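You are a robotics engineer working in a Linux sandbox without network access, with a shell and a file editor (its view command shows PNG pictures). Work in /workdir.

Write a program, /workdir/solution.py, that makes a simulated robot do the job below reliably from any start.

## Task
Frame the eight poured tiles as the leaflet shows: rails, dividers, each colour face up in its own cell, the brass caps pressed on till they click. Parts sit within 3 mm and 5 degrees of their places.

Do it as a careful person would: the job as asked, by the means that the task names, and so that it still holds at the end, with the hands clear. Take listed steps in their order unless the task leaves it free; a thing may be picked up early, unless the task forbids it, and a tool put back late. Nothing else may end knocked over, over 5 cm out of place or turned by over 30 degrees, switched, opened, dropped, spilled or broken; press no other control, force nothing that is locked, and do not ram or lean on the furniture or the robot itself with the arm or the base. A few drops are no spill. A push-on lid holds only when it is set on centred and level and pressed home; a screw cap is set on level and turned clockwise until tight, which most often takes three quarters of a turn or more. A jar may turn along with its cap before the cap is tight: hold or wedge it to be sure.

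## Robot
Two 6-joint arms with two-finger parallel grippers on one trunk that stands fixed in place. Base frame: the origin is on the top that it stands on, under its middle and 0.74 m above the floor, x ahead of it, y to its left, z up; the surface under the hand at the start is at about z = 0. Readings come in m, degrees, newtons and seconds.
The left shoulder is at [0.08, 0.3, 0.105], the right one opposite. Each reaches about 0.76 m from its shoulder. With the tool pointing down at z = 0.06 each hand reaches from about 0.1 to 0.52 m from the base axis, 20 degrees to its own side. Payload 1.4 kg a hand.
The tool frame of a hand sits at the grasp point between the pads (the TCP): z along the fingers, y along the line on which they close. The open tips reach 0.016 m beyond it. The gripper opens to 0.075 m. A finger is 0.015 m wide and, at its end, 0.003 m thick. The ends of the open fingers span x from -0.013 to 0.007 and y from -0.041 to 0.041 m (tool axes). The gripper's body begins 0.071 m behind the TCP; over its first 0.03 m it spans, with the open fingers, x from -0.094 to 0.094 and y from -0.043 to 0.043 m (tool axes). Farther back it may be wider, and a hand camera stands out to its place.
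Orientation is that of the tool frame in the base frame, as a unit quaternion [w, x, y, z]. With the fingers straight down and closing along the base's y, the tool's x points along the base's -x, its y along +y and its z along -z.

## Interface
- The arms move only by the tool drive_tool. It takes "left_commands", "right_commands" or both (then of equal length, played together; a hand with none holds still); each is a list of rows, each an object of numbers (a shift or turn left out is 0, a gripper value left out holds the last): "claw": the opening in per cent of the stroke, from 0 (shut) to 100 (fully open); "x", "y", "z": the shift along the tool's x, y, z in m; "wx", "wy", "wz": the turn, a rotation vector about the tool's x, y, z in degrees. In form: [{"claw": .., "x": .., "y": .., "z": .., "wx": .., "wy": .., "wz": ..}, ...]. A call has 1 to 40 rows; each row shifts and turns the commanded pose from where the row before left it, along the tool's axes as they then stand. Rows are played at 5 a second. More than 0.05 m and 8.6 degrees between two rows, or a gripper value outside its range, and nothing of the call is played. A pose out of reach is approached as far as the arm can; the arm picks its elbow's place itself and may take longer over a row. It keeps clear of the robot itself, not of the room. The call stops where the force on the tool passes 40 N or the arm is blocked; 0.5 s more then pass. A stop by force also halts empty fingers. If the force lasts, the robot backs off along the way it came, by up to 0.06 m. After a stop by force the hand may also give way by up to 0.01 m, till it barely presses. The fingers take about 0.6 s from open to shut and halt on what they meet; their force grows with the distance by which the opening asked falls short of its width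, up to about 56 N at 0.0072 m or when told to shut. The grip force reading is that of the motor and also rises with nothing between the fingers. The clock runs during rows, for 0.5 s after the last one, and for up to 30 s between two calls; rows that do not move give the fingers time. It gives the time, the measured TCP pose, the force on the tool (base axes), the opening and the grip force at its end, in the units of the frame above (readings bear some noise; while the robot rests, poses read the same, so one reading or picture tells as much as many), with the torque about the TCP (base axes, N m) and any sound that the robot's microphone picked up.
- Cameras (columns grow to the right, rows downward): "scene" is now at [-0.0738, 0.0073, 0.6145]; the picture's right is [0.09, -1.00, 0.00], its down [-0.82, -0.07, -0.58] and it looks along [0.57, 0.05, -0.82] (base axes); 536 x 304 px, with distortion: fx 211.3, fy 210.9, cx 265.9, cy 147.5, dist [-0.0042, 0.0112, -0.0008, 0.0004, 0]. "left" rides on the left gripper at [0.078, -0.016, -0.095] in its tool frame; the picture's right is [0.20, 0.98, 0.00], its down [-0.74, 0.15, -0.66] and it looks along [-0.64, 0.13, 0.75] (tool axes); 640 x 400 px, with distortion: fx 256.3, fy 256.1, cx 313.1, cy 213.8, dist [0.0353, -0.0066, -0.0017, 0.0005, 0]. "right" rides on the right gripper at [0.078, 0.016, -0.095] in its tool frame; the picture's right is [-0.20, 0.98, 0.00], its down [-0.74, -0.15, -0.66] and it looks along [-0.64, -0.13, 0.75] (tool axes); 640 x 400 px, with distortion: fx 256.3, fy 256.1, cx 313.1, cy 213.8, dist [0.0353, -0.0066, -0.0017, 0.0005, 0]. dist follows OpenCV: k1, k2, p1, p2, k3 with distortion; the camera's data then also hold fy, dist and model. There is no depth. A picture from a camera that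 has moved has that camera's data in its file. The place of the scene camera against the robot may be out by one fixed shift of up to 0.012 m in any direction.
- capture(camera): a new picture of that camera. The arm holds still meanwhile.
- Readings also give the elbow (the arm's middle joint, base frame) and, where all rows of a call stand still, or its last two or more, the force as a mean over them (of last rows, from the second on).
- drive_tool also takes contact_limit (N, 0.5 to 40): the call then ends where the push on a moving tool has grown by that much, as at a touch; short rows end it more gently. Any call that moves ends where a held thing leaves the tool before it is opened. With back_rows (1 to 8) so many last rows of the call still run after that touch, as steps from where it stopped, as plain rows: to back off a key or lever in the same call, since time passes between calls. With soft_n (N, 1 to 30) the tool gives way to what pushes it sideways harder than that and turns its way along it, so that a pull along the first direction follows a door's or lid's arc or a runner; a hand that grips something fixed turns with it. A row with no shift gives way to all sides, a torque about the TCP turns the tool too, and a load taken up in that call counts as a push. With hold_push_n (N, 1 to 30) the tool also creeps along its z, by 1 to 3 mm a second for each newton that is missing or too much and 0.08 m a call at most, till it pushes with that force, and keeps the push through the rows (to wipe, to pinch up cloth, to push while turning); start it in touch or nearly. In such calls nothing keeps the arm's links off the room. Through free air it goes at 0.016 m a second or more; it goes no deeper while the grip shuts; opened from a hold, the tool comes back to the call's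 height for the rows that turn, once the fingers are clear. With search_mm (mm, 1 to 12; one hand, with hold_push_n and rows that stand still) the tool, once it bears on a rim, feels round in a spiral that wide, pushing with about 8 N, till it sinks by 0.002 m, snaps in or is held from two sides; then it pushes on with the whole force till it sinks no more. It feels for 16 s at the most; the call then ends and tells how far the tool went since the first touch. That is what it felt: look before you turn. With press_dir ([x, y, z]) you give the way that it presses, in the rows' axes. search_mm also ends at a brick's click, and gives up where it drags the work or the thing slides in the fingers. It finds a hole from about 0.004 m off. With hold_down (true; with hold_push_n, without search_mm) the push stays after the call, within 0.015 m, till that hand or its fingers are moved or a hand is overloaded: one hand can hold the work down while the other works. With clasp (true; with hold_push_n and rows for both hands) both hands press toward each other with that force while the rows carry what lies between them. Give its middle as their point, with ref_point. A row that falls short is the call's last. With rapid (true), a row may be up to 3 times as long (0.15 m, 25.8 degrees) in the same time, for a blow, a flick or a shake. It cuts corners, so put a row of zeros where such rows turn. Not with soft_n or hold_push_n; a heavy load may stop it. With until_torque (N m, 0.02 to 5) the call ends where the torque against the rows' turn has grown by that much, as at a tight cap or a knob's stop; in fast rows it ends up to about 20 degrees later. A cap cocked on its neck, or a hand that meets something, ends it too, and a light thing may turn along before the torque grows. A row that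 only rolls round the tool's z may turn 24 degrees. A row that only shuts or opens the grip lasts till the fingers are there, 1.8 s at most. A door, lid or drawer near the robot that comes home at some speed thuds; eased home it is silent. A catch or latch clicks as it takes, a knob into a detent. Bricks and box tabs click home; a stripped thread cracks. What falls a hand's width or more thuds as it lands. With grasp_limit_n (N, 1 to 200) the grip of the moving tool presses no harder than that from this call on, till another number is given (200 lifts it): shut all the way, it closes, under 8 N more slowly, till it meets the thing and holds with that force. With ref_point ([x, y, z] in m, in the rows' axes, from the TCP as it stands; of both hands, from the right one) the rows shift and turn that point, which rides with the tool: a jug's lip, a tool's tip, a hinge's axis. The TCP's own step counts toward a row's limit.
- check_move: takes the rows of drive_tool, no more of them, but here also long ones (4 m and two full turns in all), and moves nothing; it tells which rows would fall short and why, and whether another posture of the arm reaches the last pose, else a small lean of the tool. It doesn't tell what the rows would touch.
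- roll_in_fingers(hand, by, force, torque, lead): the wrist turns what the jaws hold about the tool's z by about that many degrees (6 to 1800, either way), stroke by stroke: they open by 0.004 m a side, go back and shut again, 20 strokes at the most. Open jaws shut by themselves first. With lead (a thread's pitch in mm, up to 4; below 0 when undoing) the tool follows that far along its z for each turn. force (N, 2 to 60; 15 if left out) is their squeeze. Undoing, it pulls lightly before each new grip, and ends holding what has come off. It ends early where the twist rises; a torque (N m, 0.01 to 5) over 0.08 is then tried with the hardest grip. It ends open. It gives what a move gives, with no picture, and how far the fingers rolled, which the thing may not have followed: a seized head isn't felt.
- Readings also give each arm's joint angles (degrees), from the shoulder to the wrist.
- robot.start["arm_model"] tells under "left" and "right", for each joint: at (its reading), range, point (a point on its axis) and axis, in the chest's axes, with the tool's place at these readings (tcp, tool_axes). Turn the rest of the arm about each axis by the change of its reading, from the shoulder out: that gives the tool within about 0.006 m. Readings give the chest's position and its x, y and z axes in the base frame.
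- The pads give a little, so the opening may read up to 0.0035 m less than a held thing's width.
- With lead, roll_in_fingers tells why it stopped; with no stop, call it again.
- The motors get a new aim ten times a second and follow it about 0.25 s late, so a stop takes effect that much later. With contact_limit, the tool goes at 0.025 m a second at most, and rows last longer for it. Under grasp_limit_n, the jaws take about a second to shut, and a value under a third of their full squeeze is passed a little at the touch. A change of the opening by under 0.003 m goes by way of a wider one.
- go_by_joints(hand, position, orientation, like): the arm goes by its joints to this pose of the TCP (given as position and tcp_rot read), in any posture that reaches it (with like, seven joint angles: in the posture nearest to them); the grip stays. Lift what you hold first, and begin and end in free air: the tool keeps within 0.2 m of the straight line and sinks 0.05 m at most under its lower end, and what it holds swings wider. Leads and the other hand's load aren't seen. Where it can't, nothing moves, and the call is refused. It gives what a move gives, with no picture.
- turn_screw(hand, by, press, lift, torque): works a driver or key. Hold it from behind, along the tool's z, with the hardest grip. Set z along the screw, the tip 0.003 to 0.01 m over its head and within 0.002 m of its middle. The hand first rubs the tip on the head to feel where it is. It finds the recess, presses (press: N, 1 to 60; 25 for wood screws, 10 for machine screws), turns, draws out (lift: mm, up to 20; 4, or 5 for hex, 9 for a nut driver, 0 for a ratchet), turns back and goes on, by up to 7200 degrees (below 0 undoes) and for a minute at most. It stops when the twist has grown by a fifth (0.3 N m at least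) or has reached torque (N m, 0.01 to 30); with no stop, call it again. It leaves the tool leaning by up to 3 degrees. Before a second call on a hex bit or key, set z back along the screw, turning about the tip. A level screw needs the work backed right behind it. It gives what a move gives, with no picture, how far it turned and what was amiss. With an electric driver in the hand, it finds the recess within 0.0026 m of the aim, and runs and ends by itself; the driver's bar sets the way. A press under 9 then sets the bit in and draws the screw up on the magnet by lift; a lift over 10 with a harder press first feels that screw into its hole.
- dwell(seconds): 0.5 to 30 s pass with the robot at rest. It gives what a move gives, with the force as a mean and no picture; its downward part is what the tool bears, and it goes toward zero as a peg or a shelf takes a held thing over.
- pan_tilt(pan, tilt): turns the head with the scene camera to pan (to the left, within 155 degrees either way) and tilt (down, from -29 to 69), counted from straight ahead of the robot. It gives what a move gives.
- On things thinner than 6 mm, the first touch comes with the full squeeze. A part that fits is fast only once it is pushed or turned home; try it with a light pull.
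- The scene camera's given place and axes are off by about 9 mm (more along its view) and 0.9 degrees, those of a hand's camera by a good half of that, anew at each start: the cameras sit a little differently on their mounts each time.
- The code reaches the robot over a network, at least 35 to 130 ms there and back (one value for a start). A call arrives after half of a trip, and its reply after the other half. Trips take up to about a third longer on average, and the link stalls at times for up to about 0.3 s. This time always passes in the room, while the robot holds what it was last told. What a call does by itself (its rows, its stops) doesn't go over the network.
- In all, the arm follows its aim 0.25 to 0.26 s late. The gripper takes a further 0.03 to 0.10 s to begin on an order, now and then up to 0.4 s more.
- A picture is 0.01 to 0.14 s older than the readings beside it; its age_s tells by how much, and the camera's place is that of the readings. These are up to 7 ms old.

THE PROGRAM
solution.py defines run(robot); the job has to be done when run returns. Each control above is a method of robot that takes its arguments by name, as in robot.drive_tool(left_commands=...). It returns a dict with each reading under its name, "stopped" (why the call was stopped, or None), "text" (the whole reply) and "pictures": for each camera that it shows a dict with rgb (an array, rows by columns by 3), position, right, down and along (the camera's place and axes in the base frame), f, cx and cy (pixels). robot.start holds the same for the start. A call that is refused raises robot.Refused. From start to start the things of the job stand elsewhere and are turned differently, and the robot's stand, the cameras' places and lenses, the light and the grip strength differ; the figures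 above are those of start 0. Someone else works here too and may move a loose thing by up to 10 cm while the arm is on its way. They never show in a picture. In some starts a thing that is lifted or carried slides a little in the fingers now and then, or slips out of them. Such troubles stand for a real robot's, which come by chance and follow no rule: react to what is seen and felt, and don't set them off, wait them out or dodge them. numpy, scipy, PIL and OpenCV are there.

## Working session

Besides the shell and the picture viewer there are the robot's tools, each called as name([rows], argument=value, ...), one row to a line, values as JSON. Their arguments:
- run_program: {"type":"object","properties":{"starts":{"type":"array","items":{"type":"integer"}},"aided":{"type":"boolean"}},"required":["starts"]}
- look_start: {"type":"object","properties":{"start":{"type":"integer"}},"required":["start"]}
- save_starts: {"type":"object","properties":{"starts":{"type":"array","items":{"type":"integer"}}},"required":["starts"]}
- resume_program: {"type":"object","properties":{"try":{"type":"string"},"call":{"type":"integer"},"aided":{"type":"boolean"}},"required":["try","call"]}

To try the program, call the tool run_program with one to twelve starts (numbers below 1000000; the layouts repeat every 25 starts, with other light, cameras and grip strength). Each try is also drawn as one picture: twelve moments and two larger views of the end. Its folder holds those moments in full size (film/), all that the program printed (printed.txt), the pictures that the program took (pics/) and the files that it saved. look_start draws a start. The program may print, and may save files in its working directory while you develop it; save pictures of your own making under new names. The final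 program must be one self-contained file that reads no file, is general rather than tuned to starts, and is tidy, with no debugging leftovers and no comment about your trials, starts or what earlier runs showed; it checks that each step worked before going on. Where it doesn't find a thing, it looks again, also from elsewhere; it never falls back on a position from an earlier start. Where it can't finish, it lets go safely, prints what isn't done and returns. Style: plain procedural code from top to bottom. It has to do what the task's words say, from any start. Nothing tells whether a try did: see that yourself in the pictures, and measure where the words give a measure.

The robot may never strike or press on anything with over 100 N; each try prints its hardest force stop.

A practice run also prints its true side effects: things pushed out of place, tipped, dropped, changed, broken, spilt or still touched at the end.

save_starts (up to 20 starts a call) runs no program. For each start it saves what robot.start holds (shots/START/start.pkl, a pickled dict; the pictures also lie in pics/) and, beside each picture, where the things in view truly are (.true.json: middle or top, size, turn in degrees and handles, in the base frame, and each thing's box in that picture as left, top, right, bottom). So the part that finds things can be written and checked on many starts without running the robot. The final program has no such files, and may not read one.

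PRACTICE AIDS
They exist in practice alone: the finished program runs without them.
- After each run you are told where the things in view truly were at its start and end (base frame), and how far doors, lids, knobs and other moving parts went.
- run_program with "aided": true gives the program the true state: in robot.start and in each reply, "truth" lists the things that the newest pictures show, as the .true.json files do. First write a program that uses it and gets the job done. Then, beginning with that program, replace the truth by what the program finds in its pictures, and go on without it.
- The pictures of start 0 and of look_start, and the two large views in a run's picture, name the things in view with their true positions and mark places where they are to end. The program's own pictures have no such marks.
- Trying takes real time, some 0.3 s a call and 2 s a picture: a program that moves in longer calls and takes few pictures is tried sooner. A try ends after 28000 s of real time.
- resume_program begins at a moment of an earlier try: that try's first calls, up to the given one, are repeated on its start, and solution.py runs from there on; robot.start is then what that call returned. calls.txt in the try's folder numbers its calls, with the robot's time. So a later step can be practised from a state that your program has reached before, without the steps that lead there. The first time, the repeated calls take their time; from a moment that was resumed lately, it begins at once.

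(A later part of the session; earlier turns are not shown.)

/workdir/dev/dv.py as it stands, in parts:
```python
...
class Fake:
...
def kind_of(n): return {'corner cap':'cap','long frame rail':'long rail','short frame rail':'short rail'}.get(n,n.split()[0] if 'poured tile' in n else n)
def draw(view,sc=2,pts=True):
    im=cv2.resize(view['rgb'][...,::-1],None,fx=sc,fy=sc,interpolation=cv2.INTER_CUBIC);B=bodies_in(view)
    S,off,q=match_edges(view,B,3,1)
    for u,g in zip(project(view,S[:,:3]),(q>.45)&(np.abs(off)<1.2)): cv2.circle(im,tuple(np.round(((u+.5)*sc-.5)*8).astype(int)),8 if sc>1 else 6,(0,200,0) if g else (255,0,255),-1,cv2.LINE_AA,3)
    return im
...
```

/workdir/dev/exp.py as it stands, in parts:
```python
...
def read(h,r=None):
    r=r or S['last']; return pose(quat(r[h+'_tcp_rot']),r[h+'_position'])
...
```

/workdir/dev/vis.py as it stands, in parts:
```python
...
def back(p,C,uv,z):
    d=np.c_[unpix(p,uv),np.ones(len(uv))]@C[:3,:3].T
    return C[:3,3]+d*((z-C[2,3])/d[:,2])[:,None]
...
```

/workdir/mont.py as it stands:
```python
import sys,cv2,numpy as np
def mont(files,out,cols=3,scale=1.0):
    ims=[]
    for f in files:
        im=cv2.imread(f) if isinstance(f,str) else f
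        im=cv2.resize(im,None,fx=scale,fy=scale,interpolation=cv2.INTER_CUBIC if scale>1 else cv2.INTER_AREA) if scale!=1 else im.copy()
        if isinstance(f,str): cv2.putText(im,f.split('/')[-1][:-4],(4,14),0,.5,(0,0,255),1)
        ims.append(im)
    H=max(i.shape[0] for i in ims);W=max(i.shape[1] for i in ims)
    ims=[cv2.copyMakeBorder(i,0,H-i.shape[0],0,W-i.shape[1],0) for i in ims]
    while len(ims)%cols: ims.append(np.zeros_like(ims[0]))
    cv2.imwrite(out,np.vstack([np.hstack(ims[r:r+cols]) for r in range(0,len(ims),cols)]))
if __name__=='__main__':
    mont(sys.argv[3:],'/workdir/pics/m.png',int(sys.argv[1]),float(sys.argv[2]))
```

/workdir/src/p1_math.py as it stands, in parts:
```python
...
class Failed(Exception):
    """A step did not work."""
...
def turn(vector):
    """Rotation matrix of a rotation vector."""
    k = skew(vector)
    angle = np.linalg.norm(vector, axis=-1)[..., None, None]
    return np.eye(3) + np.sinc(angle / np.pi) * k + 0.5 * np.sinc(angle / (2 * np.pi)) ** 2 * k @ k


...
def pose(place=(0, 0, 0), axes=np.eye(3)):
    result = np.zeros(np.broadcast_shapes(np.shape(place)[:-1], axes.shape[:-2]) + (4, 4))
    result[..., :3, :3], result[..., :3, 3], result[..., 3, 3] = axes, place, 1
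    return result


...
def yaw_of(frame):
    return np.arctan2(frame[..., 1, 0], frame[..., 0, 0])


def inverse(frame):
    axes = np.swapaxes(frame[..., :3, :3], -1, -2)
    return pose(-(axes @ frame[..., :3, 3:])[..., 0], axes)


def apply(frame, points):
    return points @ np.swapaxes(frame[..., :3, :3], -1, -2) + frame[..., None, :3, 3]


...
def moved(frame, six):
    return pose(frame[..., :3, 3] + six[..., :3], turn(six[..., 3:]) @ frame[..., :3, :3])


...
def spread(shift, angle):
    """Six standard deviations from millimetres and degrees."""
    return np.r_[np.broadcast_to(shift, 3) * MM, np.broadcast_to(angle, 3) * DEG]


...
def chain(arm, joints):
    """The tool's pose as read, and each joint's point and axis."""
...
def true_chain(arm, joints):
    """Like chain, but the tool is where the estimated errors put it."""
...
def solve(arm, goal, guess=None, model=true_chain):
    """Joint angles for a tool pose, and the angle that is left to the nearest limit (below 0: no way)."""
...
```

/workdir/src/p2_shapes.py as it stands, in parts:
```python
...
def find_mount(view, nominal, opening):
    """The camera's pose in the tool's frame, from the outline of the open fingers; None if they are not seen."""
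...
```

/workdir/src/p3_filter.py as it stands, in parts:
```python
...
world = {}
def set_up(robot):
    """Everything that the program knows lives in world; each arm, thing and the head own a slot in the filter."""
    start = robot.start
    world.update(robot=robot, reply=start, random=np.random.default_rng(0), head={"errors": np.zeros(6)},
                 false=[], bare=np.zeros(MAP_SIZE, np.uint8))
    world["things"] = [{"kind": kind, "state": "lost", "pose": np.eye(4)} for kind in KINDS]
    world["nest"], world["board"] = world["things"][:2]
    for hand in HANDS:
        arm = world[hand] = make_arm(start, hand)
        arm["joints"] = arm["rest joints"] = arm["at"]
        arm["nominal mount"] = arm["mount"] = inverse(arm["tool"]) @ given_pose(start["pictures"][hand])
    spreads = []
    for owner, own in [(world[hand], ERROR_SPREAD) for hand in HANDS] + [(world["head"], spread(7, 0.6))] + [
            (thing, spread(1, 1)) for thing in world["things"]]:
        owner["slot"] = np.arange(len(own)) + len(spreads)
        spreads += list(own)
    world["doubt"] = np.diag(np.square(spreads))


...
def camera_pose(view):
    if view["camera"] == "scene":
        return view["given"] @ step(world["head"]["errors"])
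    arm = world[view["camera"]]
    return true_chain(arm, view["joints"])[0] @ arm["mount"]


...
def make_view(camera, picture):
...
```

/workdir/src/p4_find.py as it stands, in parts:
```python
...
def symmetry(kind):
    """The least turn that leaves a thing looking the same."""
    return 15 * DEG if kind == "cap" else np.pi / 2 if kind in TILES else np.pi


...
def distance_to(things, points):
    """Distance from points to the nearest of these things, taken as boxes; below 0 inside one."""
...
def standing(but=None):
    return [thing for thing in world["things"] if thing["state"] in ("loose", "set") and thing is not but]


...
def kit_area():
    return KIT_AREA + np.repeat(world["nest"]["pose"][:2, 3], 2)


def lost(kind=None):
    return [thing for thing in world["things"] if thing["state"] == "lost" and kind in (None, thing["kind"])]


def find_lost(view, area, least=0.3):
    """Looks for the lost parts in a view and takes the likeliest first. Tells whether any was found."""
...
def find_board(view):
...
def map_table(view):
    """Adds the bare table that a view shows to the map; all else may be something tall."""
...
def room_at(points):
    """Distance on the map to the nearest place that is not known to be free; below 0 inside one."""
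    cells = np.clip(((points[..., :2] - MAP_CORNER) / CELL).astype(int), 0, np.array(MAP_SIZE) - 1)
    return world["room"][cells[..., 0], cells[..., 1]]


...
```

View /workdir/runs/007_start119/film.png

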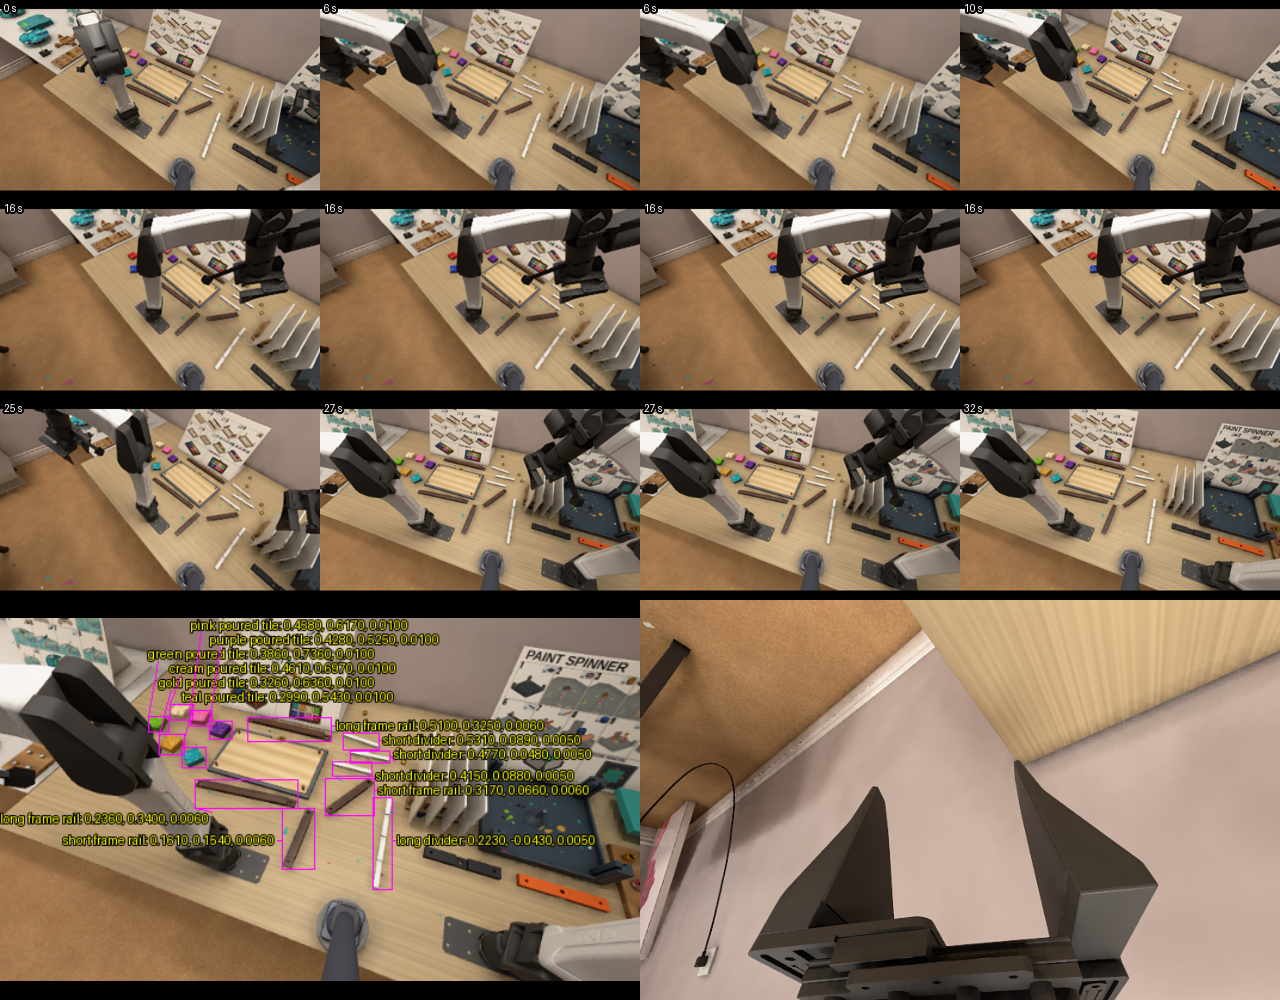

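```bash
cd /workdir; cat > src/p5_move.py <<'E'


# ---------------------------------------------------------------- clearance

TALL = 0.2
PEGS = np.array([(x, y, 14) for x in (69, -69) for y in (133, -133)]) * MM
HALF["peg"] = np.array([4, 4, 10]) * MM
# Balls (x, y, z, radius) in the tool's frame; a finger's y counts from its pad outward.
FINGER_BALLS = np.array([(6, 0.8, 15, 1), (-4, 0.8, 15, 1), (5, 2, 4, 2), (-4, 2, 4, 2), (-13, 2, 4, 2),
                         (4, 3, -9, 3), (-9, 3, -9, 3), (-22, 3, -9, 3), (0, 7, -27, 7), (-18, 7, -27, 7),
                         (-36, 7, -27, 7), (-10, 15, -52, 18), (-70, 25, -60, 22)]) * MM
BODY_BALLS = np.array([(-43, 0, -100, 45), (-43, 0, -140, 35), (30, 0, -92, 22), (80, 12, -95, 21),
                       (80, -12, -95, 21)]) * MM


def hand_balls(opening):
    return np.vstack([(FINGER_BALLS + (0, opening / 2, 0, 0)) * (1, side, 1, 1) for side in (-1, 1)] + [BODY_BALLS])


def thing_balls(kind, frame):
    """Small balls that fill a thing's lower rim, in the frame that its pose is given in."""
    half = HALF[kind] - 3 * MM
    points = [(x, y, -half[2]) for x in np.linspace(-half[0], half[0], int(half[0] / 0.008) + 2) for y in (-half[1], half[1])]
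    return np.c_[apply(frame, np.array(points)), np.full(len(points), 3 * MM)]


def obstacles(but=None):
    pegs = [{"kind": "peg", "pose": world["board"]["pose"] @ pose(place)} for place in PEGS]
    return standing(but) + pegs


def tall_distance(points):
    """Distance to whatever stands where the table is not bare. The leaflet behind the nest leans back."""
    behind = np.clip(points[..., 0] - world["nest"]["pose"][0, 3] - 0.1, 0, 0.5 * np.abs(points[..., 2]))
    return np.maximum(room_at(points - behind[..., None] * X), points[..., 2] - TALL)


def rod_distance(points, start, end):
    span = (end - start)[..., None, :]
    offsets = points - start[..., None, :]
    share = np.clip((offsets * span).sum(-1, keepdims=True) / (span * span).sum(-1, keepdims=True), 0, 1)
    return np.linalg.norm(offsets - share * span, axis=-1)


def clearances(hand, joints, balls, things):
    """For each posture, the least distance to the table, to these things, and to tall things and the robot."""
    tool, links, _ = true_chain(world[hand], joints)
    points, radii = apply(tool, balls[:, :3]), balls[:, 3]
    low, near = points[..., 2] - radii < 0.07, np.ones(points.shape[:-1])
    near[low] = distance_to(things, points[low])
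    forearm = np.concatenate([links[..., 2:, :], (links[..., 2:3, :] + 2 * links[..., 3:4, :]) / 3], -2)
    solid_parts = [tall_distance(points), rod_distance(points, links[..., 1, :], links[..., 2, :]) - 0.035]
    solid_parts += [rod_distance(points, foot, foot + Z * 0.11) - 0.04
                    for foot in (world[side]["points"][0] * (1, 1, 0) for side in HANDS)]
    post = np.zeros(3), Z * 0.6
    around = np.minimum((np.min(solid_parts + [rod_distance(points, *post) - 0.03], 0) - radii).min(-1),
                        np.minimum(tall_distance(forearm), rod_distance(forearm, *post) - 0.03).min(-1) - 0.04)
    return (points[..., 2] - radii).min(-1), (near - radii).min(-1), around


# ---------------------------------------------------------------- moving

PARK = np.radians([-145, 15, 50, 80, 90, 0])
STROKE = 0.075


def order(control, **arguments):
    """Works one of the robot's controls and notes the readings."""
    reply = getattr(world["robot"], control)(**arguments)
    if "left_position" in reply:
        world["reply"] = reply
        for hand in HANDS:
            axes = Rotation.from_quat(np.roll(reply[hand + "_tcp_rot"], -1)).as_matrix()
            guess = np.radians(reply[hand + "_joint angles"])[JOINTS]
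            world[hand]["joints"] = solve(world[hand], pose(reply[hand + "_position"], axes), guess, chain)[0]
    return reply


def tool_pose(hand):
    return true_chain(world[hand], world[hand]["joints"])[0]


def opening_of(hand):
    return world["reply"][hand + "_opening"]


def held_by(hand):
    return next((thing for thing in world["things"] if thing["state"] == hand), None)


def pose_of(thing):
    return tool_pose(thing["state"]) @ thing["pose"] if thing["state"] in HANDS else thing["pose"]


def rows_along(hand, path, pace):
    """Rows that take the tool along a path of joint angles; at pace 1 they are about as long as allowed."""
    arm = world[hand]
    path = np.vstack([arm["joints"], path])
    dense = np.concatenate(np.linspace(path[:-1], path[1:], 30, axis=1))
    frames = chain(arm, dense)[0]
    lengths = np.linalg.norm((gap(frames[:-1], frames[1:]) / spread(45, 7.7)).reshape(-1, 2, 3), axis=2).max(1)
    counts = np.r_[0, np.cumsum(lengths / pace + 1e-9)]
    marks = np.linspace(0, counts[-1], int(counts[-1]) + 2)
    frames = chain(arm, np.transpose([np.interp(marks, counts, column) for column in dense.T]))[0]
    steps = gap(np.eye(4), inverse(frames[:-1]) @ frames[1:]) / (1, 1, 1, DEG, DEG, DEG)
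    return [dict(zip(("x", "y", "z", "wx", "wy", "wz"), row.tolist())) for row in steps]


def play(hand, rows, **options):
    """Plays rows. Tells whether they ended at a touch; any other stop is a failure."""
    for first in range(0, len(rows), 40):
        reply = order("drive_tool", **{hand + "_commands": rows[first:first + 40]}, **options)
        if reply["stopped"]:
            if not options:
                raise Failed(f"the {hand} arm stopped: {reply['stopped']}")
            return True
    return False


def set_claw(hand, opening):
    play(hand, [{"claw": float(np.clip(100 * opening / STROKE, 0, 100))}, {}])


def glide(hand, goal, pace=0.3, **options):
    """Takes the tool straight to a true pose."""
    start = tool_pose(hand)
    way = moved(start, gap(start, goal) * np.linspace(0.25, 1, 4)[:, None])
    joints, room = solve(world[hand], way, world[hand]["joints"])
    if room.min() < -0.5 * DEG:
        raise Failed(f"the {hand} arm can't reach that far")
    return play(hand, rows_along(hand, joints, pace), **options)


def miss_of(hand, goal, points):
    """How far these points of the tool are at most from where a goal pose puts them."""
    return np.linalg.norm(apply(tool_pose(hand), points) - apply(goal, points), axis=1).max()


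def settle(hand, goal, points, tolerance):
    """Glides again and again, since friction leaves the tool a little off each time."""
    for _ in range(5):
        if miss_of(hand, goal, points) < tolerance:
            return
        glide(hand, goal)


def outward(hand, places):
    way = (places - world[hand]["points"][0]) * (1, 1, 0)
    return way / np.linalg.norm(way, axis=-1, keepdims=True)


def above(hand, frame, lift):
    """Joint angles for the tool this far over a pose, with the fingers leaning outward if the arm needs that."""
    leans = np.cross(outward(hand, frame[:3, 3]), Z) * np.arange(0, 30, 2)[:, None] * DEG
    joints, room = solve(world[hand], moved(frame, np.c_[np.tile(Z * lift, (len(leans), 1)), leans]))
    if room.max() < 0:
        raise Failed(f"the {hand} arm can't get over that place")
    return joints[np.argmax(np.minimum(room, 2 * DEG))]


def rise(hand, lift, pace=0.4):
    start = tool_pose(hand)
    play(hand, rows_along(hand, [above(hand, start, lift * share) for share in (0.25, 0.5, 1)], pace))


def route(hand, goal):
    """A short path of joint angles to a goal that keeps the arm and its load clear of everything."""
    start, load, things = world[hand]["joints"], held_by(hand), obstacles()
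    balls = hand_balls(opening_of(hand))[np.r_[0, 4:13, 13, 17:31]]
    balls = np.vstack([balls, thing_balls(load["kind"], load["pose"])]) if load else balls
    shares = np.linspace(0, 1, 13)[1:, None]
    limits = world[hand]["range"] + (2 * DEG, -2 * DEG)

    def margin(joints):
        table, near, around = clearances(hand, joints, balls, things)
        return np.minimum(np.minimum(table - 0.01, near), around)

    ends = margin(np.array([start, goal]))
    far = np.abs(goal - start).max()
    best = (-np.inf, None)
    for count, scatter in ((1, 0), (24, 4), (40, 10), (60, 20), (90, 35), (120, 35), (120, 50)):
        vias = np.linspace(start, goal, 4)[1:3] + scatter * DEG * (
            world["random"].normal(size=(count, 2, 6)) * (0.7, 0.6, 0.6, 0.6, 0.1, 0.7 * min(far, 1))
            - world["random"].random((count, 1, 1)) * (0, 1.5, -0.3, 0, 0, 0))
        corners = np.concatenate([np.tile(start, (count, 1, 1)), np.clip(vias, *limits.T), np.tile(goal, (count, 1, 1))], 1)
        paths = (corners[:, :-1, None] + shares * np.diff(corners, axis=1)[:, :, None]).reshape(count, -1, 6)
        needed = np.minimum(ends[0] - 2 * MM + 0.03 * np.abs(paths - start).max(-1),
                            ends[1] - 2 * MM + 0.03 * np.abs(paths - goal).max(-1))
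        lack = np.minimum(margin(paths) - np.minimum(needed, 0.018), 0).min(1)
        scores = 1000 * lack - np.linalg.norm(np.diff(corners, axis=1) * (1, 2, 1, 0.5, 0.5, 0.3), axis=2).sum(1)
        best = max(best, (scores.max(), corners[scores.argmax(), 1:]), key=lambda entry: entry[0])
        if lack[scores.argmax()] > -0.2 * MM:
            return best[1]
    if lack.max() < -8 * MM:
        raise Failed(f"no clear way for the {hand} arm")
    return best[1]


def travel(hand, goal):
    """Takes an arm to these joint angles, after the other arm has made room."""
    for other in HANDS:
        if other != hand and abs(world[other]["joints"][0] - PARK[0]) > 20 * DEG:
            play(other, rows_along(other, route(other, PARK), 1))
    for _ in range(3):
        play(hand, rows_along(hand, route(hand, goal), 0.7 if held_by(hand) else 1))
        if np.abs(world[hand]["joints"] - goal).max() < 2.5 * DEG:
            return
    raise Failed(f"the {hand} arm did not get to its place")


def look(camera):
    view = make_view(camera, order("capture", camera=camera)["pictures"][camera])
    if camera != "scene":
        world[camera]["joints"] = view["joints"]
    view["matched"] = world["nest"]["state"] != "lost" and study(view)
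    return view
E
cat > src/p6_survey.py <<'E'


# ---------------------------------------------------------------- looking around

def view_over(hand, point, distance):
    """Joint angles from which the hand's camera sees a point of the table from about this far, or None."""
    way = outward(hand, point)
    yaws, pitches = (grid.ravel() * DEG for grid in np.meshgrid(np.arange(-90, 91, 15), np.arange(-10, 51, 10)))
    axes = turn(np.cross(way, Z) * pitches[:, None]) @ turn(Z * (np.arctan2(way[1], way[0]) + yaws[:, None])) @ DOWN
    joints, room = solve(world[hand], pose(point - axes @ (0.03, 0, distance), axes))
    least = np.min(clearances(hand, joints, hand_balls(STROKE), obstacles()), 0)
    scores = np.where((room > 2 * DEG) & (least > 0.025), -0.3 * np.abs(yaws) - np.abs(pitches - 0.1), -np.inf)
    return joints[scores.argmax()] if np.isfinite(scores.max()) else None


def glance(hand, point, distance):
    """Takes a picture of a point of the table and adds what it shows. Gives None where the hand can't get there."""
    joints = view_over(hand, point, distance)
    if joints is None:
        return None
    travel(hand, joints)
    view = look(hand)
    if view["matched"]:
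        drop_unseen(view)
        map_table(view)
        if find_lost(view, kit_area(), 0.4):
            study(view)
    return view


def drop_unseen(view):
    """Loose parts that should show well in a view but do not are lost."""
    for thing in standing():
        near = np.linalg.norm(camera_pose(view)[:3, 3] - thing["pose"][:3, 3]) < 0.4
        if thing["state"] == "loose" and near and thing["samples"] > 5 and thing["agreement"] < 0.4:
            thing["state"] = "lost"


def overview():
    """Maps the table and finds the lost parts with the scene camera, with both arms out of its view."""
    for hand in HANDS:
        travel(hand, PARK)
    view = look("scene")
    map_table(view)
    if find_lost(view, kit_area()):
        study(view)
    map_table(view)
    return view


def survey():
    """Finds the hands' cameras, the board and the parts, and learns the errors of both arms."""
    start = world["robot"].start
    for hand in HANDS:
        view = make_view(hand, start["pictures"][hand])
        mount = find_mount(view, world[hand]["nominal mount"], opening_of(hand))
        lifted = np.r_[world[hand]["joints"][0], np.radians([0, 70, 80, 90, 0])]
        play(hand, rows_along(hand, [lifted, np.r_[-100 * DEG, lifted[1:]], PARK], 1))
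        if mount is None:
            mount = find_mount(look(hand), world[hand]["nominal mount"], opening_of(hand))
        world[hand]["mount"] = world[hand]["mount"] if mount is None else mount
    for pan in (start["head pan, tilt"][0], 0, 35, -35):
        order("pan_tilt", pan=pan, tilt=58)
        view = look("scene")
        if find_board(view) and study(view):
            break
    else:
        raise Failed("the board is not in sight")
    overview()
    middle = world["nest"]["pose"][:3, 3] * (1, 1, 0)
    for hand in HANDS:
        toward = -outward(hand, middle)
        reach = np.linalg.norm(middle - world[hand]["points"][0])
        for share, shift, distance in ((1, 0, 0.2), (1, 0.14, 0.13), (1, -0.14, 0.13)):
            glance(hand, middle + toward * max(reach - 0.5, 0) + np.cross(toward, Z) * shift, distance)
E
cat > dev/rec.py <<'E'
# development wrapper: logs calls, draws overlays, saves the state for resuming
import pickle,copy,traceback
LOG=open('log.txt','w')
def say(*a):
    print(f"[{Rec.n} {world['reply'].get('clock',0):.0f}s]",*a,file=LOG,flush=True)
class Rec:
    n=0;truth=[]
    def __init__(s,robot): s.r=robot;s.start=robot.start;s.Refused=robot.Refused
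    def __getattr__(s,name):
        def f(**k):
            Rec.n+=1;r=getattr(s.r,name)(**k)
            if name=='capture': Rec.truth=r.get('truth') or []
            if name=='drive_tool':
                h='left' if 'left_commands' in k else 'right';R=k[h+'_commands'];o={a:b for a,b in k.items() if 'commands' not in a}
                extra={a:b for a,b in r.items() if not a.startswith(('left_','right_','chest','head','text','truth','pictures','clock')) and b}
                if o or extra or VERBOSE: say('drive',h,len(R),np.array([sum(x.get(c,0) for x in R) for c in 'xyz'])*1000,o,'F',r[h+'_contact_force'],'op',r[h+'_opening'],extra)
            return r
        return f
VERBOSE=False
def save_state(tag):
    pickle.dump((Rec.n,{k:v for k,v in world.items() if k!='robot'}),open(f'state_{Rec.n:04d}_{tag}.pkl','wb'))
def errs(th):
    T=[t for t in Rec.truth if kind_of(t['name'])==th['kind']]
    if not T or th['state']=='lost': return ''
    P=pose_of(th);t=min(T,key=lambda t:np.linalg.norm(P[:3,3]-t['centre']));s=symmetry(th['kind'])/DEG
    return f"err {(P[:3,3]-t['centre'])*1000} {(yaw_of(P)/DEG-t['yaw']+s/2)%s-s/2:.1f} tilt {t['tilt']}"
_study=study
def study(view):
    ok=_study(view)
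    bad=[f"{t['kind']}:{t['samples']}:{t['agreement']:.2f}" for t in world['things'] if t['state']!='lost' and t.get('samples',0)>5 and t['agreement']<.6]
    say('study',view['camera'],ok,f"{view['agreement']:.2f}",bad)
    cv2.imwrite(f"v{Rec.n:04d}.jpg",draw(view,1 if view['camera']!='scene' else 2),[cv2.IMWRITE_JPEG_QUALITY,90])
    return ok
def report():
    for t in world['things']:
        say(t['kind'],t['state'],pose_of(t)[:3,3]*1000,errs(t))
def dev_run(robot,body,state=None):
    t0=time.time();robot=Rec(robot)
    try:
        if state:
            Rec.n,w=pickle.load(open(state,'rb'));world.update(w,robot=robot)
        else: set_up(robot)
        body()
    except Exception:
        say(traceback.format_exc());print(traceback.format_exc()[-300:])
    save_state('end');say('real',time.time()-t0)
E
cat > solution.py <<'E'
exec(open('/workdir/dev/dv.py').read())
exec(open('/workdir/dev/rec.py').read())
def body():
    survey();report()
    print('lost',[t['kind'] for t in lost()])
def run(robot):
    dev_run(robot,body)
E
export OPENBLAS_NUM_THREADS=1; cat > t2.py <<'E'
exec(open('dev/dv.py').read())
st,log=pickle.load(open('runs/007_start119/log.pkl','rb'));set_up(Fake(st))
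print(chain(world['left'],PARK)[0][:3,3],chain(world['left'],PARK)[1])
for h in HANDS:
    v=make_view(h,st['pictures'][h]);m=find_mount(v,world[h]['nominal mount'],.075);print(None if m is None else gap(world[h]['nominal mount'],m)/spread(1,1))
c,p,r,_=log[0]
for h in HANDS: world[h]['joints']=np.radians(r[h+'_joint angles'])[JOINTS]
v=make_view(c,p);find_board(v);study(v);v=make_view(c,p);map_table(v);find_lost(v,kit_area());map_table(v)
for h in HANDS:
    t0=time.time();j=view_over(h,np.array([.35,.2,0]),.13);print(j/DEG,time.time()-t0)
    R=route(h,j);print(R/DEG,time.time()-t0,len(rows_along(h,R,1)))
E
python3 t2.py
```

```text
[-0.26  0.52  0.3 ] [[ 0.06  0.3   0.06]
 [ 0.04  0.31  0.11]
 [-0.01  0.35  0.36]
 [-0.17  0.46  0.52]
 [-0.23  0.51  0.48]
 [-0.22  0.5   0.43]]
[-4.45 -2.8  -0.86 -0.1   0.01  0.11]
None
[19.    9.46 91.57 68.97 90.    0.  ] 0.024033784866333008
[[-67.72  -8.43  80.3   71.31  90.33  -0.24]
 [-38.16  -8.93  83.22  59.62  88.68  -3.9 ]
 [ 19.     9.46  91.57  68.97  90.     0.  ]] 0.09085869789123535 19
[59.88 48.16 37.95 63.89 90.   -0.  ] 0.03681612014770508
[[-33.43  -4.06  64.44  77.48  92.79  -2.71]
 [  6.38   5.26  40.05  65.86  89.39   3.46]
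 [ 59.88  48.16  37.95  63.89  90.    -0.  ]] 0.16466140747070312 30
```

run_program(starts=[119,111,101], aided=true)

```text
start 119: the program ran to its end; ended at 12 s after 5 calls; force stops 0; side effects: none; picture: runs/008_start119/film.png
truly, at the start (base frame, m): long frame rail middle [0.51, 0.325, 0.006], turned -90.0 degrees; short frame rail middle [0.161, 0.154, 0.006], turned 0.0 degrees; long frame rail middle [0.236, 0.34, 0.006], turned -85.0 degrees; short frame rail middle [0.317, 0.066, 0.006], turned -32.0 degrees; long divider middle [0.223, -0.043, 0.005], turned 3.0 degrees; short divider middle [0.415, 0.088, 0.005], turned -90.0 degrees; short divider middle [0.477, 0.048, 0.005], turned -87.0 degrees; short divider middle [0.531, 0.089, 0.005], turned 82.0 degrees; teal poured tile middle [0.299, 0.543, 0.01], turned 145.0 degrees; gold poured tile middle [0.326, 0.636, 0.01], turned 173.0 degrees; cream poured tile middle [0.461, 0.697, 0.01], turned -177.0 degrees; blue poured tile middle [0.18, 0.618, 0.01], turned -127.0 degrees; purple poured tile middle [0.428, 0.525, 0.01], turned 86.0 degrees; pink poured tile middle [0.458, 0.617, 0.01], turned -169.0 degrees; red poured tile middle [0.246, 0.727, 0.01], turned 94.0 degrees; corner cap middle [0.588, 0.084, 0.007], turned 145.0 degrees
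truly, at the end (base frame, m): long frame rail middle [0.51, 0.325, 0.006], turned -90.0 degrees; short frame rail middle [0.161, 0.154, 0.006], turned 0.0 degrees; long frame rail middle [0.236, 0.34, 0.006], turned -85.0 degrees; short frame rail middle [0.317, 0.066, 0.006], turned -32.0 degrees; long divider middle [0.223, -0.043, 0.005], turned 3.0 degrees; short divider middle [0.415, 0.088, 0.005], turned -90.0 degrees; short divider middle [0.477, 0.048, 0.005], turned -87.0 degrees; short divider middle [0.531, 0.089, 0.005], turned 82.0 degrees; teal poured tile middle [0.299, 0.543, 0.01], turned 145.0 degrees; gold poured tile middle [0.326, 0.636, 0.01], turned 173.0 degrees; cream poured tile middle [0.461, 0.697, 0.01], turned -177.0 degrees; green poured tile middle [0.386, 0.736, 0.01], turned 12.0 degrees; blue poured tile middle [0.18, 0.618, 0.01], turned -127.0 degrees; purple poured tile middle [0.428, 0.525, 0.01], turned 86.0 degrees; pink poured tile middle [0.458, 0.617, 0.01], turned -169.0 degrees; red poured tile middle [0.246, 0.727, 0.01], turned 94.0 degrees
    return np.maximum(room_at(points - behind[..., None] * X), points[..., 2] - TALL)
                      ~~~~~~~^^^^^^^^^^^^^^^^^^^^^^^^^^^^^^^^
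  File "/workdir/src/p4_find.py", line 200, in room_at
    return world["room"][cells[..., 0], cells[..., 1]]
           ~~~~~^^^^^^^^
KeyError: 'room'

start 111: the program ran to its end; ended at 12 s after 4 calls; force stops 0; side effects: none; picture: runs/008_start111/film.png
truly, at the start (base frame, m): long frame rail middle [0.511, -0.201, 0.006], turned -92.0 degrees; short frame rail middle [0.248, -0.35, 0.006], turned 178.0 degrees; long frame rail middle [0.228, -0.13, 0.006], turned -84.0 degrees; short frame rail middle [0.289, -0.422, 0.006], turned -157.0 degrees; long divider middle [0.31, -0.508, 0.005], turned -1.0 degrees; short divider middle [0.33, -0.547, 0.005], turned -177.0 degrees; short divider middle [0.464, -0.422, 0.005], turned -98.0 degrees; short divider middle [0.624, -0.358, 0.005], turned -11.0 degrees; teal poured tile middle [0.158, 0.002, 0.01], turned -102.0 degrees; gold poured tile middle [0.339, 0.259, 0.01], turned -15.0 degrees; cream poured tile middle [0.536, 0.154, 0.01], turned -164.0 degrees; green poured tile middle [0.092, 0.121, 0.01], turned -142.0 degrees; blue poured tile middle [0.437, 0.243, 0.01], turned -49.0 degrees; purple poured tile middle [0.454, 0.112, 0.01], turned -156.0 degrees; pink poured tile middle [0.214, 0.096, 0.01], turned 67.0 degrees; red poured tile middle [0.332, 0.118, 0.01], turned -117.0 degrees
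truly, at the end (base frame, m): long frame rail middle [0.511, -0.201, 0.006], turned -92.0 degrees; short frame rail middle [0.248, -0.35, 0.006], turned 178.0 degrees; long frame rail middle [0.228, -0.13, 0.006], turned -84.0 degrees; short frame rail middle [0.289, -0.422, 0.006], turned -157.0 degrees; long divider middle [0.31, -0.508, 0.005], turned -1.0 degrees; short divider middle [0.33, -0.547, 0.005], turned -177.0 degrees; short divider middle [0.464, -0.422, 0.005], turned -98.0 degrees; short divider middle [0.624, -0.358, 0.005], turned -11.0 degrees; teal poured tile middle [0.158, 0.002, 0.01], turned -102.0 degrees; gold poured tile middle [0.339, 0.259, 0.01], turned -15.0 degrees; cream poured tile middle [0.536, 0.154, 0.01], turned -164.0 degrees; green poured tile middle [0.092, 0.121, 0.01], turned -142.0 degrees; blue poured tile middle [0.437, 0.243, 0.01], turned -49.0 degrees; purple poured tile middle [0.454, 0.112, 0.01], turned -156.0 degrees; pink poured tile middle [0.214, 0.096, 0.01], turned 67.0 degrees; red poured tile middle [0.332, 0.118, 0.01], turned -117.0 degrees
    return np.maximum(room_at(points - behind[..., None] * X), points[..., 2] - TALL)
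                      ~~~~~~~^^^^^^^^^^^^^^^^^^^^^^^^^^^^^^^^
  File "/workdir/src/p4_find.py", line 200, in room_at
    return world["room"][cells[..., 0], cells[..., 1]]
           ~~~~~^^^^^^^^
KeyError: 'room'

start 101: the program ran to its end; ended at 13 s after 4 calls; force stops 0; side effects: none; picture: runs/008_start101/film.png
truly, at the start (base frame, m): long frame rail middle [0.515, -0.053, 0.006], turned -90.0 degrees; short frame rail middle [0.272, -0.262, 0.006], turned -6.0 degrees; long frame rail middle [0.144, -0.134, 0.006], turned -95.0 degrees; short frame rail middle [0.309, -0.325, 0.006], turned 9.0 degrees; long divider middle [0.389, -0.417, 0.005], turned -3.0 degrees; short divider middle [0.437, -0.326, 0.005], turned -67.0 degrees; short divider middle [0.566, -0.508, 0.005], turned 55.0 degrees; short divider middle [0.578, -0.275, 0.005], turned 13.0 degrees; teal poured tile middle [0.275, 0.215, 0.01], turned 104.0 degrees; gold poured tile middle [0.593, 0.256, 0.01], turned 109.0 degrees; cream poured tile middle [0.404, 0.241, 0.01], turned 173.0 degrees; green poured tile middle [0.054, 0.163, 0.01], turned -64.0 degrees; blue poured tile middle [0.357, 0.161, 0.01], turned -34.0 degrees; purple poured tile middle [0.114, 0.083, 0.01], turned 90.0 degrees; pink poured tile middle [0.219, -0.042, 0.01], turned 94.0 degrees; red poured tile middle [0.347, 0.335, 0.01], turned -160.0 degrees
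truly, at the end (base frame, m): long frame rail middle [0.515, -0.053, 0.006], turned -90.0 degrees; short frame rail middle [0.272, -0.262, 0.006], turned -6.0 degrees; long frame rail middle [0.144, -0.134, 0.006], turned -95.0 degrees; short frame rail middle [0.309, -0.325, 0.006], turned 9.0 degrees; long divider middle [0.389, -0.417, 0.005], turned -3.0 degrees; short divider middle [0.437, -0.326, 0.005], turned -67.0 degrees; short divider middle [0.566, -0.508, 0.005], turned 55.0 degrees; short divider middle [0.578, -0.275, 0.005], turned 13.0 degrees; teal poured tile middle [0.275, 0.215, 0.01], turned 104.0 degrees; gold poured tile middle [0.593, 0.256, 0.01], turned 109.0 degrees; cream poured tile middle [0.404, 0.241, 0.01], turned 173.0 degrees; green poured tile middle [0.054, 0.163, 0.01], turned -64.0 degrees; blue poured tile middle [0.357, 0.161, 0.01], turned -34.0 degrees; purple poured tile middle [0.114, 0.083, 0.01], turned 90.0 degrees; pink poured tile middle [0.219, -0.042, 0.01], turned 94.0 degrees; red poured tile middle [0.347, 0.335, 0.01], turned -160.0 degrees
    return np.maximum(room_at(points - behind[..., None] * X), points[..., 2] - TALL)
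                      ~~~~~~~^^^^^^^^^^^^^^^^^^^^^^^^^^^^^^^^
  File "/workdir/src/p4_find.py", line 200, in room_at
    return world["room"][cells[..., 0], cells[..., 1]]
           ~~~~~^^^^^^^^
KeyError: 'room'
```

```bash
cd /workdir; python3 - <<'E'
s=open('src/p3_filter.py').read()
s=s.replace("bare=np.zeros(MAP_SIZE, np.uint8))","bare=np.zeros(MAP_SIZE, np.uint8), room=np.full(MAP_SIZE, -1.0))")
open('src/p3_filter.py','w').write(s)
s=open('src/p6_survey.py').read()
s=s.replace('''    for hand in HANDS:
        travel(hand, PARK)
    view = look("scene")''','''    park(HANDS)
    view = look("scene")''')
open('src/p6_survey.py','w').write(s)
s=open('src/p5_move.py').read()
s=s.replace('''def travel(hand, goal):
    """Takes an arm to these joint angles, after the other arm has made room."""
    for other in HANDS:
        if other != hand and abs(world[other]["joints"][0] - PARK[0]) > 20 * DEG:
            play(other, rows_along(other, route(other, PARK), 1))
''','''def park(hands):
    for hand in hands:
        if np.abs(world[hand]["joints"] - PARK).max() > 20 * DEG:
            play(hand, rows_along(hand, route(hand, PARK), 1))


def travel(hand, goal):
    """Takes an arm to these joint angles, after the other arm has made room."""
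    park([other for other in HANDS if other != hand])
''')
open('src/p5_move.py','w').write(s)
E
rm -rf runs/008_*
```

```text
(no output)
```

run_program(starts=[119], aided=true)

```text
start 119: the program ran to its end; ended at 60 s after 20 calls; force stops 0; side effects: none; picture: runs/009_start119/film.png
truly, at the start (base frame, m): long frame rail middle [0.51, 0.325, 0.006], turned -90.0 degrees; short frame rail middle [0.161, 0.154, 0.006], turned 0.0 degrees; long frame rail middle [0.236, 0.34, 0.006], turned -85.0 degrees; short frame rail middle [0.317, 0.066, 0.006], turned -32.0 degrees; long divider middle [0.223, -0.043, 0.005], turned 3.0 degrees; short divider middle [0.415, 0.088, 0.005], turned -90.0 degrees; short divider middle [0.477, 0.048, 0.005], turned -87.0 degrees; short divider middle [0.531, 0.089, 0.005], turned 82.0 degrees; teal poured tile middle [0.299, 0.543, 0.01], turned 145.0 degrees; gold poured tile middle [0.326, 0.636, 0.01], turned 173.0 degrees; cream poured tile middle [0.461, 0.697, 0.01], turned -177.0 degrees; blue poured tile middle [0.18, 0.618, 0.01], turned -127.0 degrees; purple poured tile middle [0.428, 0.525, 0.01], turned 86.0 degrees; pink poured tile middle [0.458, 0.617, 0.01], turned -169.0 degrees; red poured tile middle [0.246, 0.727, 0.01], turned 94.0 degrees; corner cap middle [0.588, 0.084, 0.007], turned 145.0 degrees
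truly, at the end (base frame, m): long frame rail middle [0.51, 0.325, 0.006], turned -90.0 degrees; short frame rail middle [0.161, 0.154, 0.006], turned 0.0 degrees; long frame rail middle [0.236, 0.34, 0.006], turned -85.0 degrees; short frame rail middle [0.317, 0.066, 0.006], turned -32.0 degrees; long divider middle [0.223, -0.043, 0.005], turned 3.0 degrees; short divider middle [0.415, 0.088, 0.005], turned -90.0 degrees; short divider middle [0.477, 0.048, 0.005], turned -87.0 degrees; short divider middle [0.531, 0.089, 0.005], turned 82.0 degrees; teal poured tile middle [0.299, 0.543, 0.01], turned 145.0 degrees; gold poured tile middle [0.326, 0.636, 0.01], turned 173.0 degrees; cream poured tile middle [0.461, 0.697, 0.01], turned -177.0 degrees; green poured tile middle [0.386, 0.736, 0.01], turned 12.0 degrees; blue poured tile middle [0.18, 0.618, 0.01], turned -127.0 degrees; purple poured tile middle [0.428, 0.525, 0.01], turned 86.0 degrees; pink poured tile middle [0.458, 0.617, 0.01], turned -169.0 degrees; red poured tile middle [0.246, 0.727, 0.01], turned 94.0 degrees
lost []
```

```bash
cd /workdir; d=$(ls -d runs/*|tail -1); cat $d/log.txt; python3 mont.py 3 0.8 $d/v*.jpg
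```

```text
[1 0s] drive left 21 [-137.75  513.71 -125.77] {} F [2.8, -1.0, -3.9] op 0.0753 {"left joints allow a turn about the tool's z of": [120.0, -20.0]}
[2 5s] drive right 24 [ -30.79 -822.74 -153.4 ] {} F [-1.4, -1.2, 2.3] op 0.0752 {"right joints allow a turn about the tool's z of": [20.0, -120.0]}
[5 12s] study scene True 0.98 []
[6 12s] study scene True 0.98 []
[6 12s] study scene True 0.96 []
[7 12s] drive left 20 [ 198.78 -819.17   29.39] {} F [3.5, 0.9, 2.4] op 0.0753 {"left joints allow a turn about the tool's z of": [120.0, -120.0]}
[8 31s] study left True 0.95 []
[9 31s] drive left 4 [-25.89 122.4   81.35] {} F [-2.4, -1.9, -1.5] op 0.0753 {"left joints allow a turn about the tool's z of": [130.0, -120.0]}
[10 34s] study left True 0.93 []
[11 34s] drive left 7 [  29.02 -292.73   -9.16] {} F [-2.5, 0.6, -0.9] op 0.0753 {"left joints allow a turn about the tool's z of": [120.0, -120.0]}
[12 38s] study left True 0.94 []
[13 38s] drive left 25 [ -81.27 1073.91 -156.76] {} F [-1.1, 1.2, 2.0] op 0.0753 {"left joints allow a turn about the tool's z of": [120.0, -20.0]}
[14 44s] drive right 34 [ 151.11 1448.01   45.67] {} F [1.1, 0.5, 1.4] op 0.0752 {"right joints allow a turn about the tool's z of": [120.0, -120.0]}
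[15 52s] study right True 0.93 []
[15 52s] study right True 0.94 []
[16 52s] drive right 4 [-45.22 136.16  83.55] {} F [-0.8, -5.6, -1.6] op 0.0752 {"right joints allow a turn about the tool's z of": [120.0, -120.0]}
[17 55s] study right True 0.95 []
[18 55s] drive right 8 [ -44.82 -287.42  -15.06] {} F [4.5, 4.1, 1.5] op 0.0752 {"right joints allow a turn about the tool's z of": [90.0, -140.0]}
[19 59s] drive right 1 [-3.72  2.16 -1.32] {} F [5.6, 4.1, 1.1] op 0.0752 {"right joints allow a turn about the tool's z of": [90.0, -150.0]}
[20 60s] study right True 0.92 []
[20 60s] nest set [354.66 338.94   5.71] 
[20 60s] board set [354.41 338.72   9.01] 
[20 60s] long rail loose [227.46 351.62   6.  ] err [-8.54 11.62  0.  ] 0.8 tilt 0
[20 60s] long rail loose [501.2  341.37   6.  ] err [-8.8  16.37 -0.  ] 1.0 tilt 0
[20 60s] short rail loose [155.54 163.42   6.  ] err [-5.46  9.42  0.  ] 0.9 tilt 0
[20 60s] short rail loose [313.31  78.83   6.  ] err [-3.69 12.83 -0.  ] 1.1 tilt 0
[20 60s] cap loose [656.96 124.92   6.5 ] 
[20 60s] cap loose [483.56 -36.11   6.5 ] 
[20 60s] cap loose [527.54 -11.47   6.5 ] 
[20 60s] cap loose [584.44 101.76   6.5 ] 
[20 60s] long divider loose [220.87 -32.31   5.  ] err [-2.13 10.69 -0.  ] 1.3 tilt 0
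[20 60s] short divider loose [410.66 102.43   5.  ] err [-4.34 14.43 -0.  ] 1.1 tilt 0
[20 60s] short divider loose [472.84  63.82   5.  ] err [-4.16 15.82 -0.  ] 1.3 tilt 0
[20 60s] short divider loose [525.77 105.81   5.  ] err [-5.23 16.81 -0.  ] 1.4 tilt 0
[20 60s] teal loose [286.62 555.96  10.  ] err [-12.38  12.96  -0.  ] 1.3 tilt 0
[20 60s] gold loose [310.77 649.63  10.  ] err [-15.23  13.63  -0.  ] 1.2 tilt 0
[20 60s] cream loose [445.14 712.56  10.  ] err [-15.86  15.56   0.  ] -0.4 tilt 0
[20 60s] green loose [370.21 752.47  10.  ] err [-15.79  16.47  -0.  ] 0.9 tilt 0
[20 60s] blue loose [166.3 629.4  10. ] err [-13.7  11.4   0. ] 6.8 tilt 0
[20 60s] purple loose [415.13 540.6   10.  ] err [-12.87  15.6   -0.  ] 0.6 tilt 0
[20 60s] pink loose [444.2  633.48  10.  ] err [-13.8   16.48  -0.  ] 0.5 tilt 0
[20 60s] red loose [228.98 740.22  10.  ] err [-17.02  13.22   0.  ] 1.1 tilt 0
[20 60s] real 71.9108054637909
```

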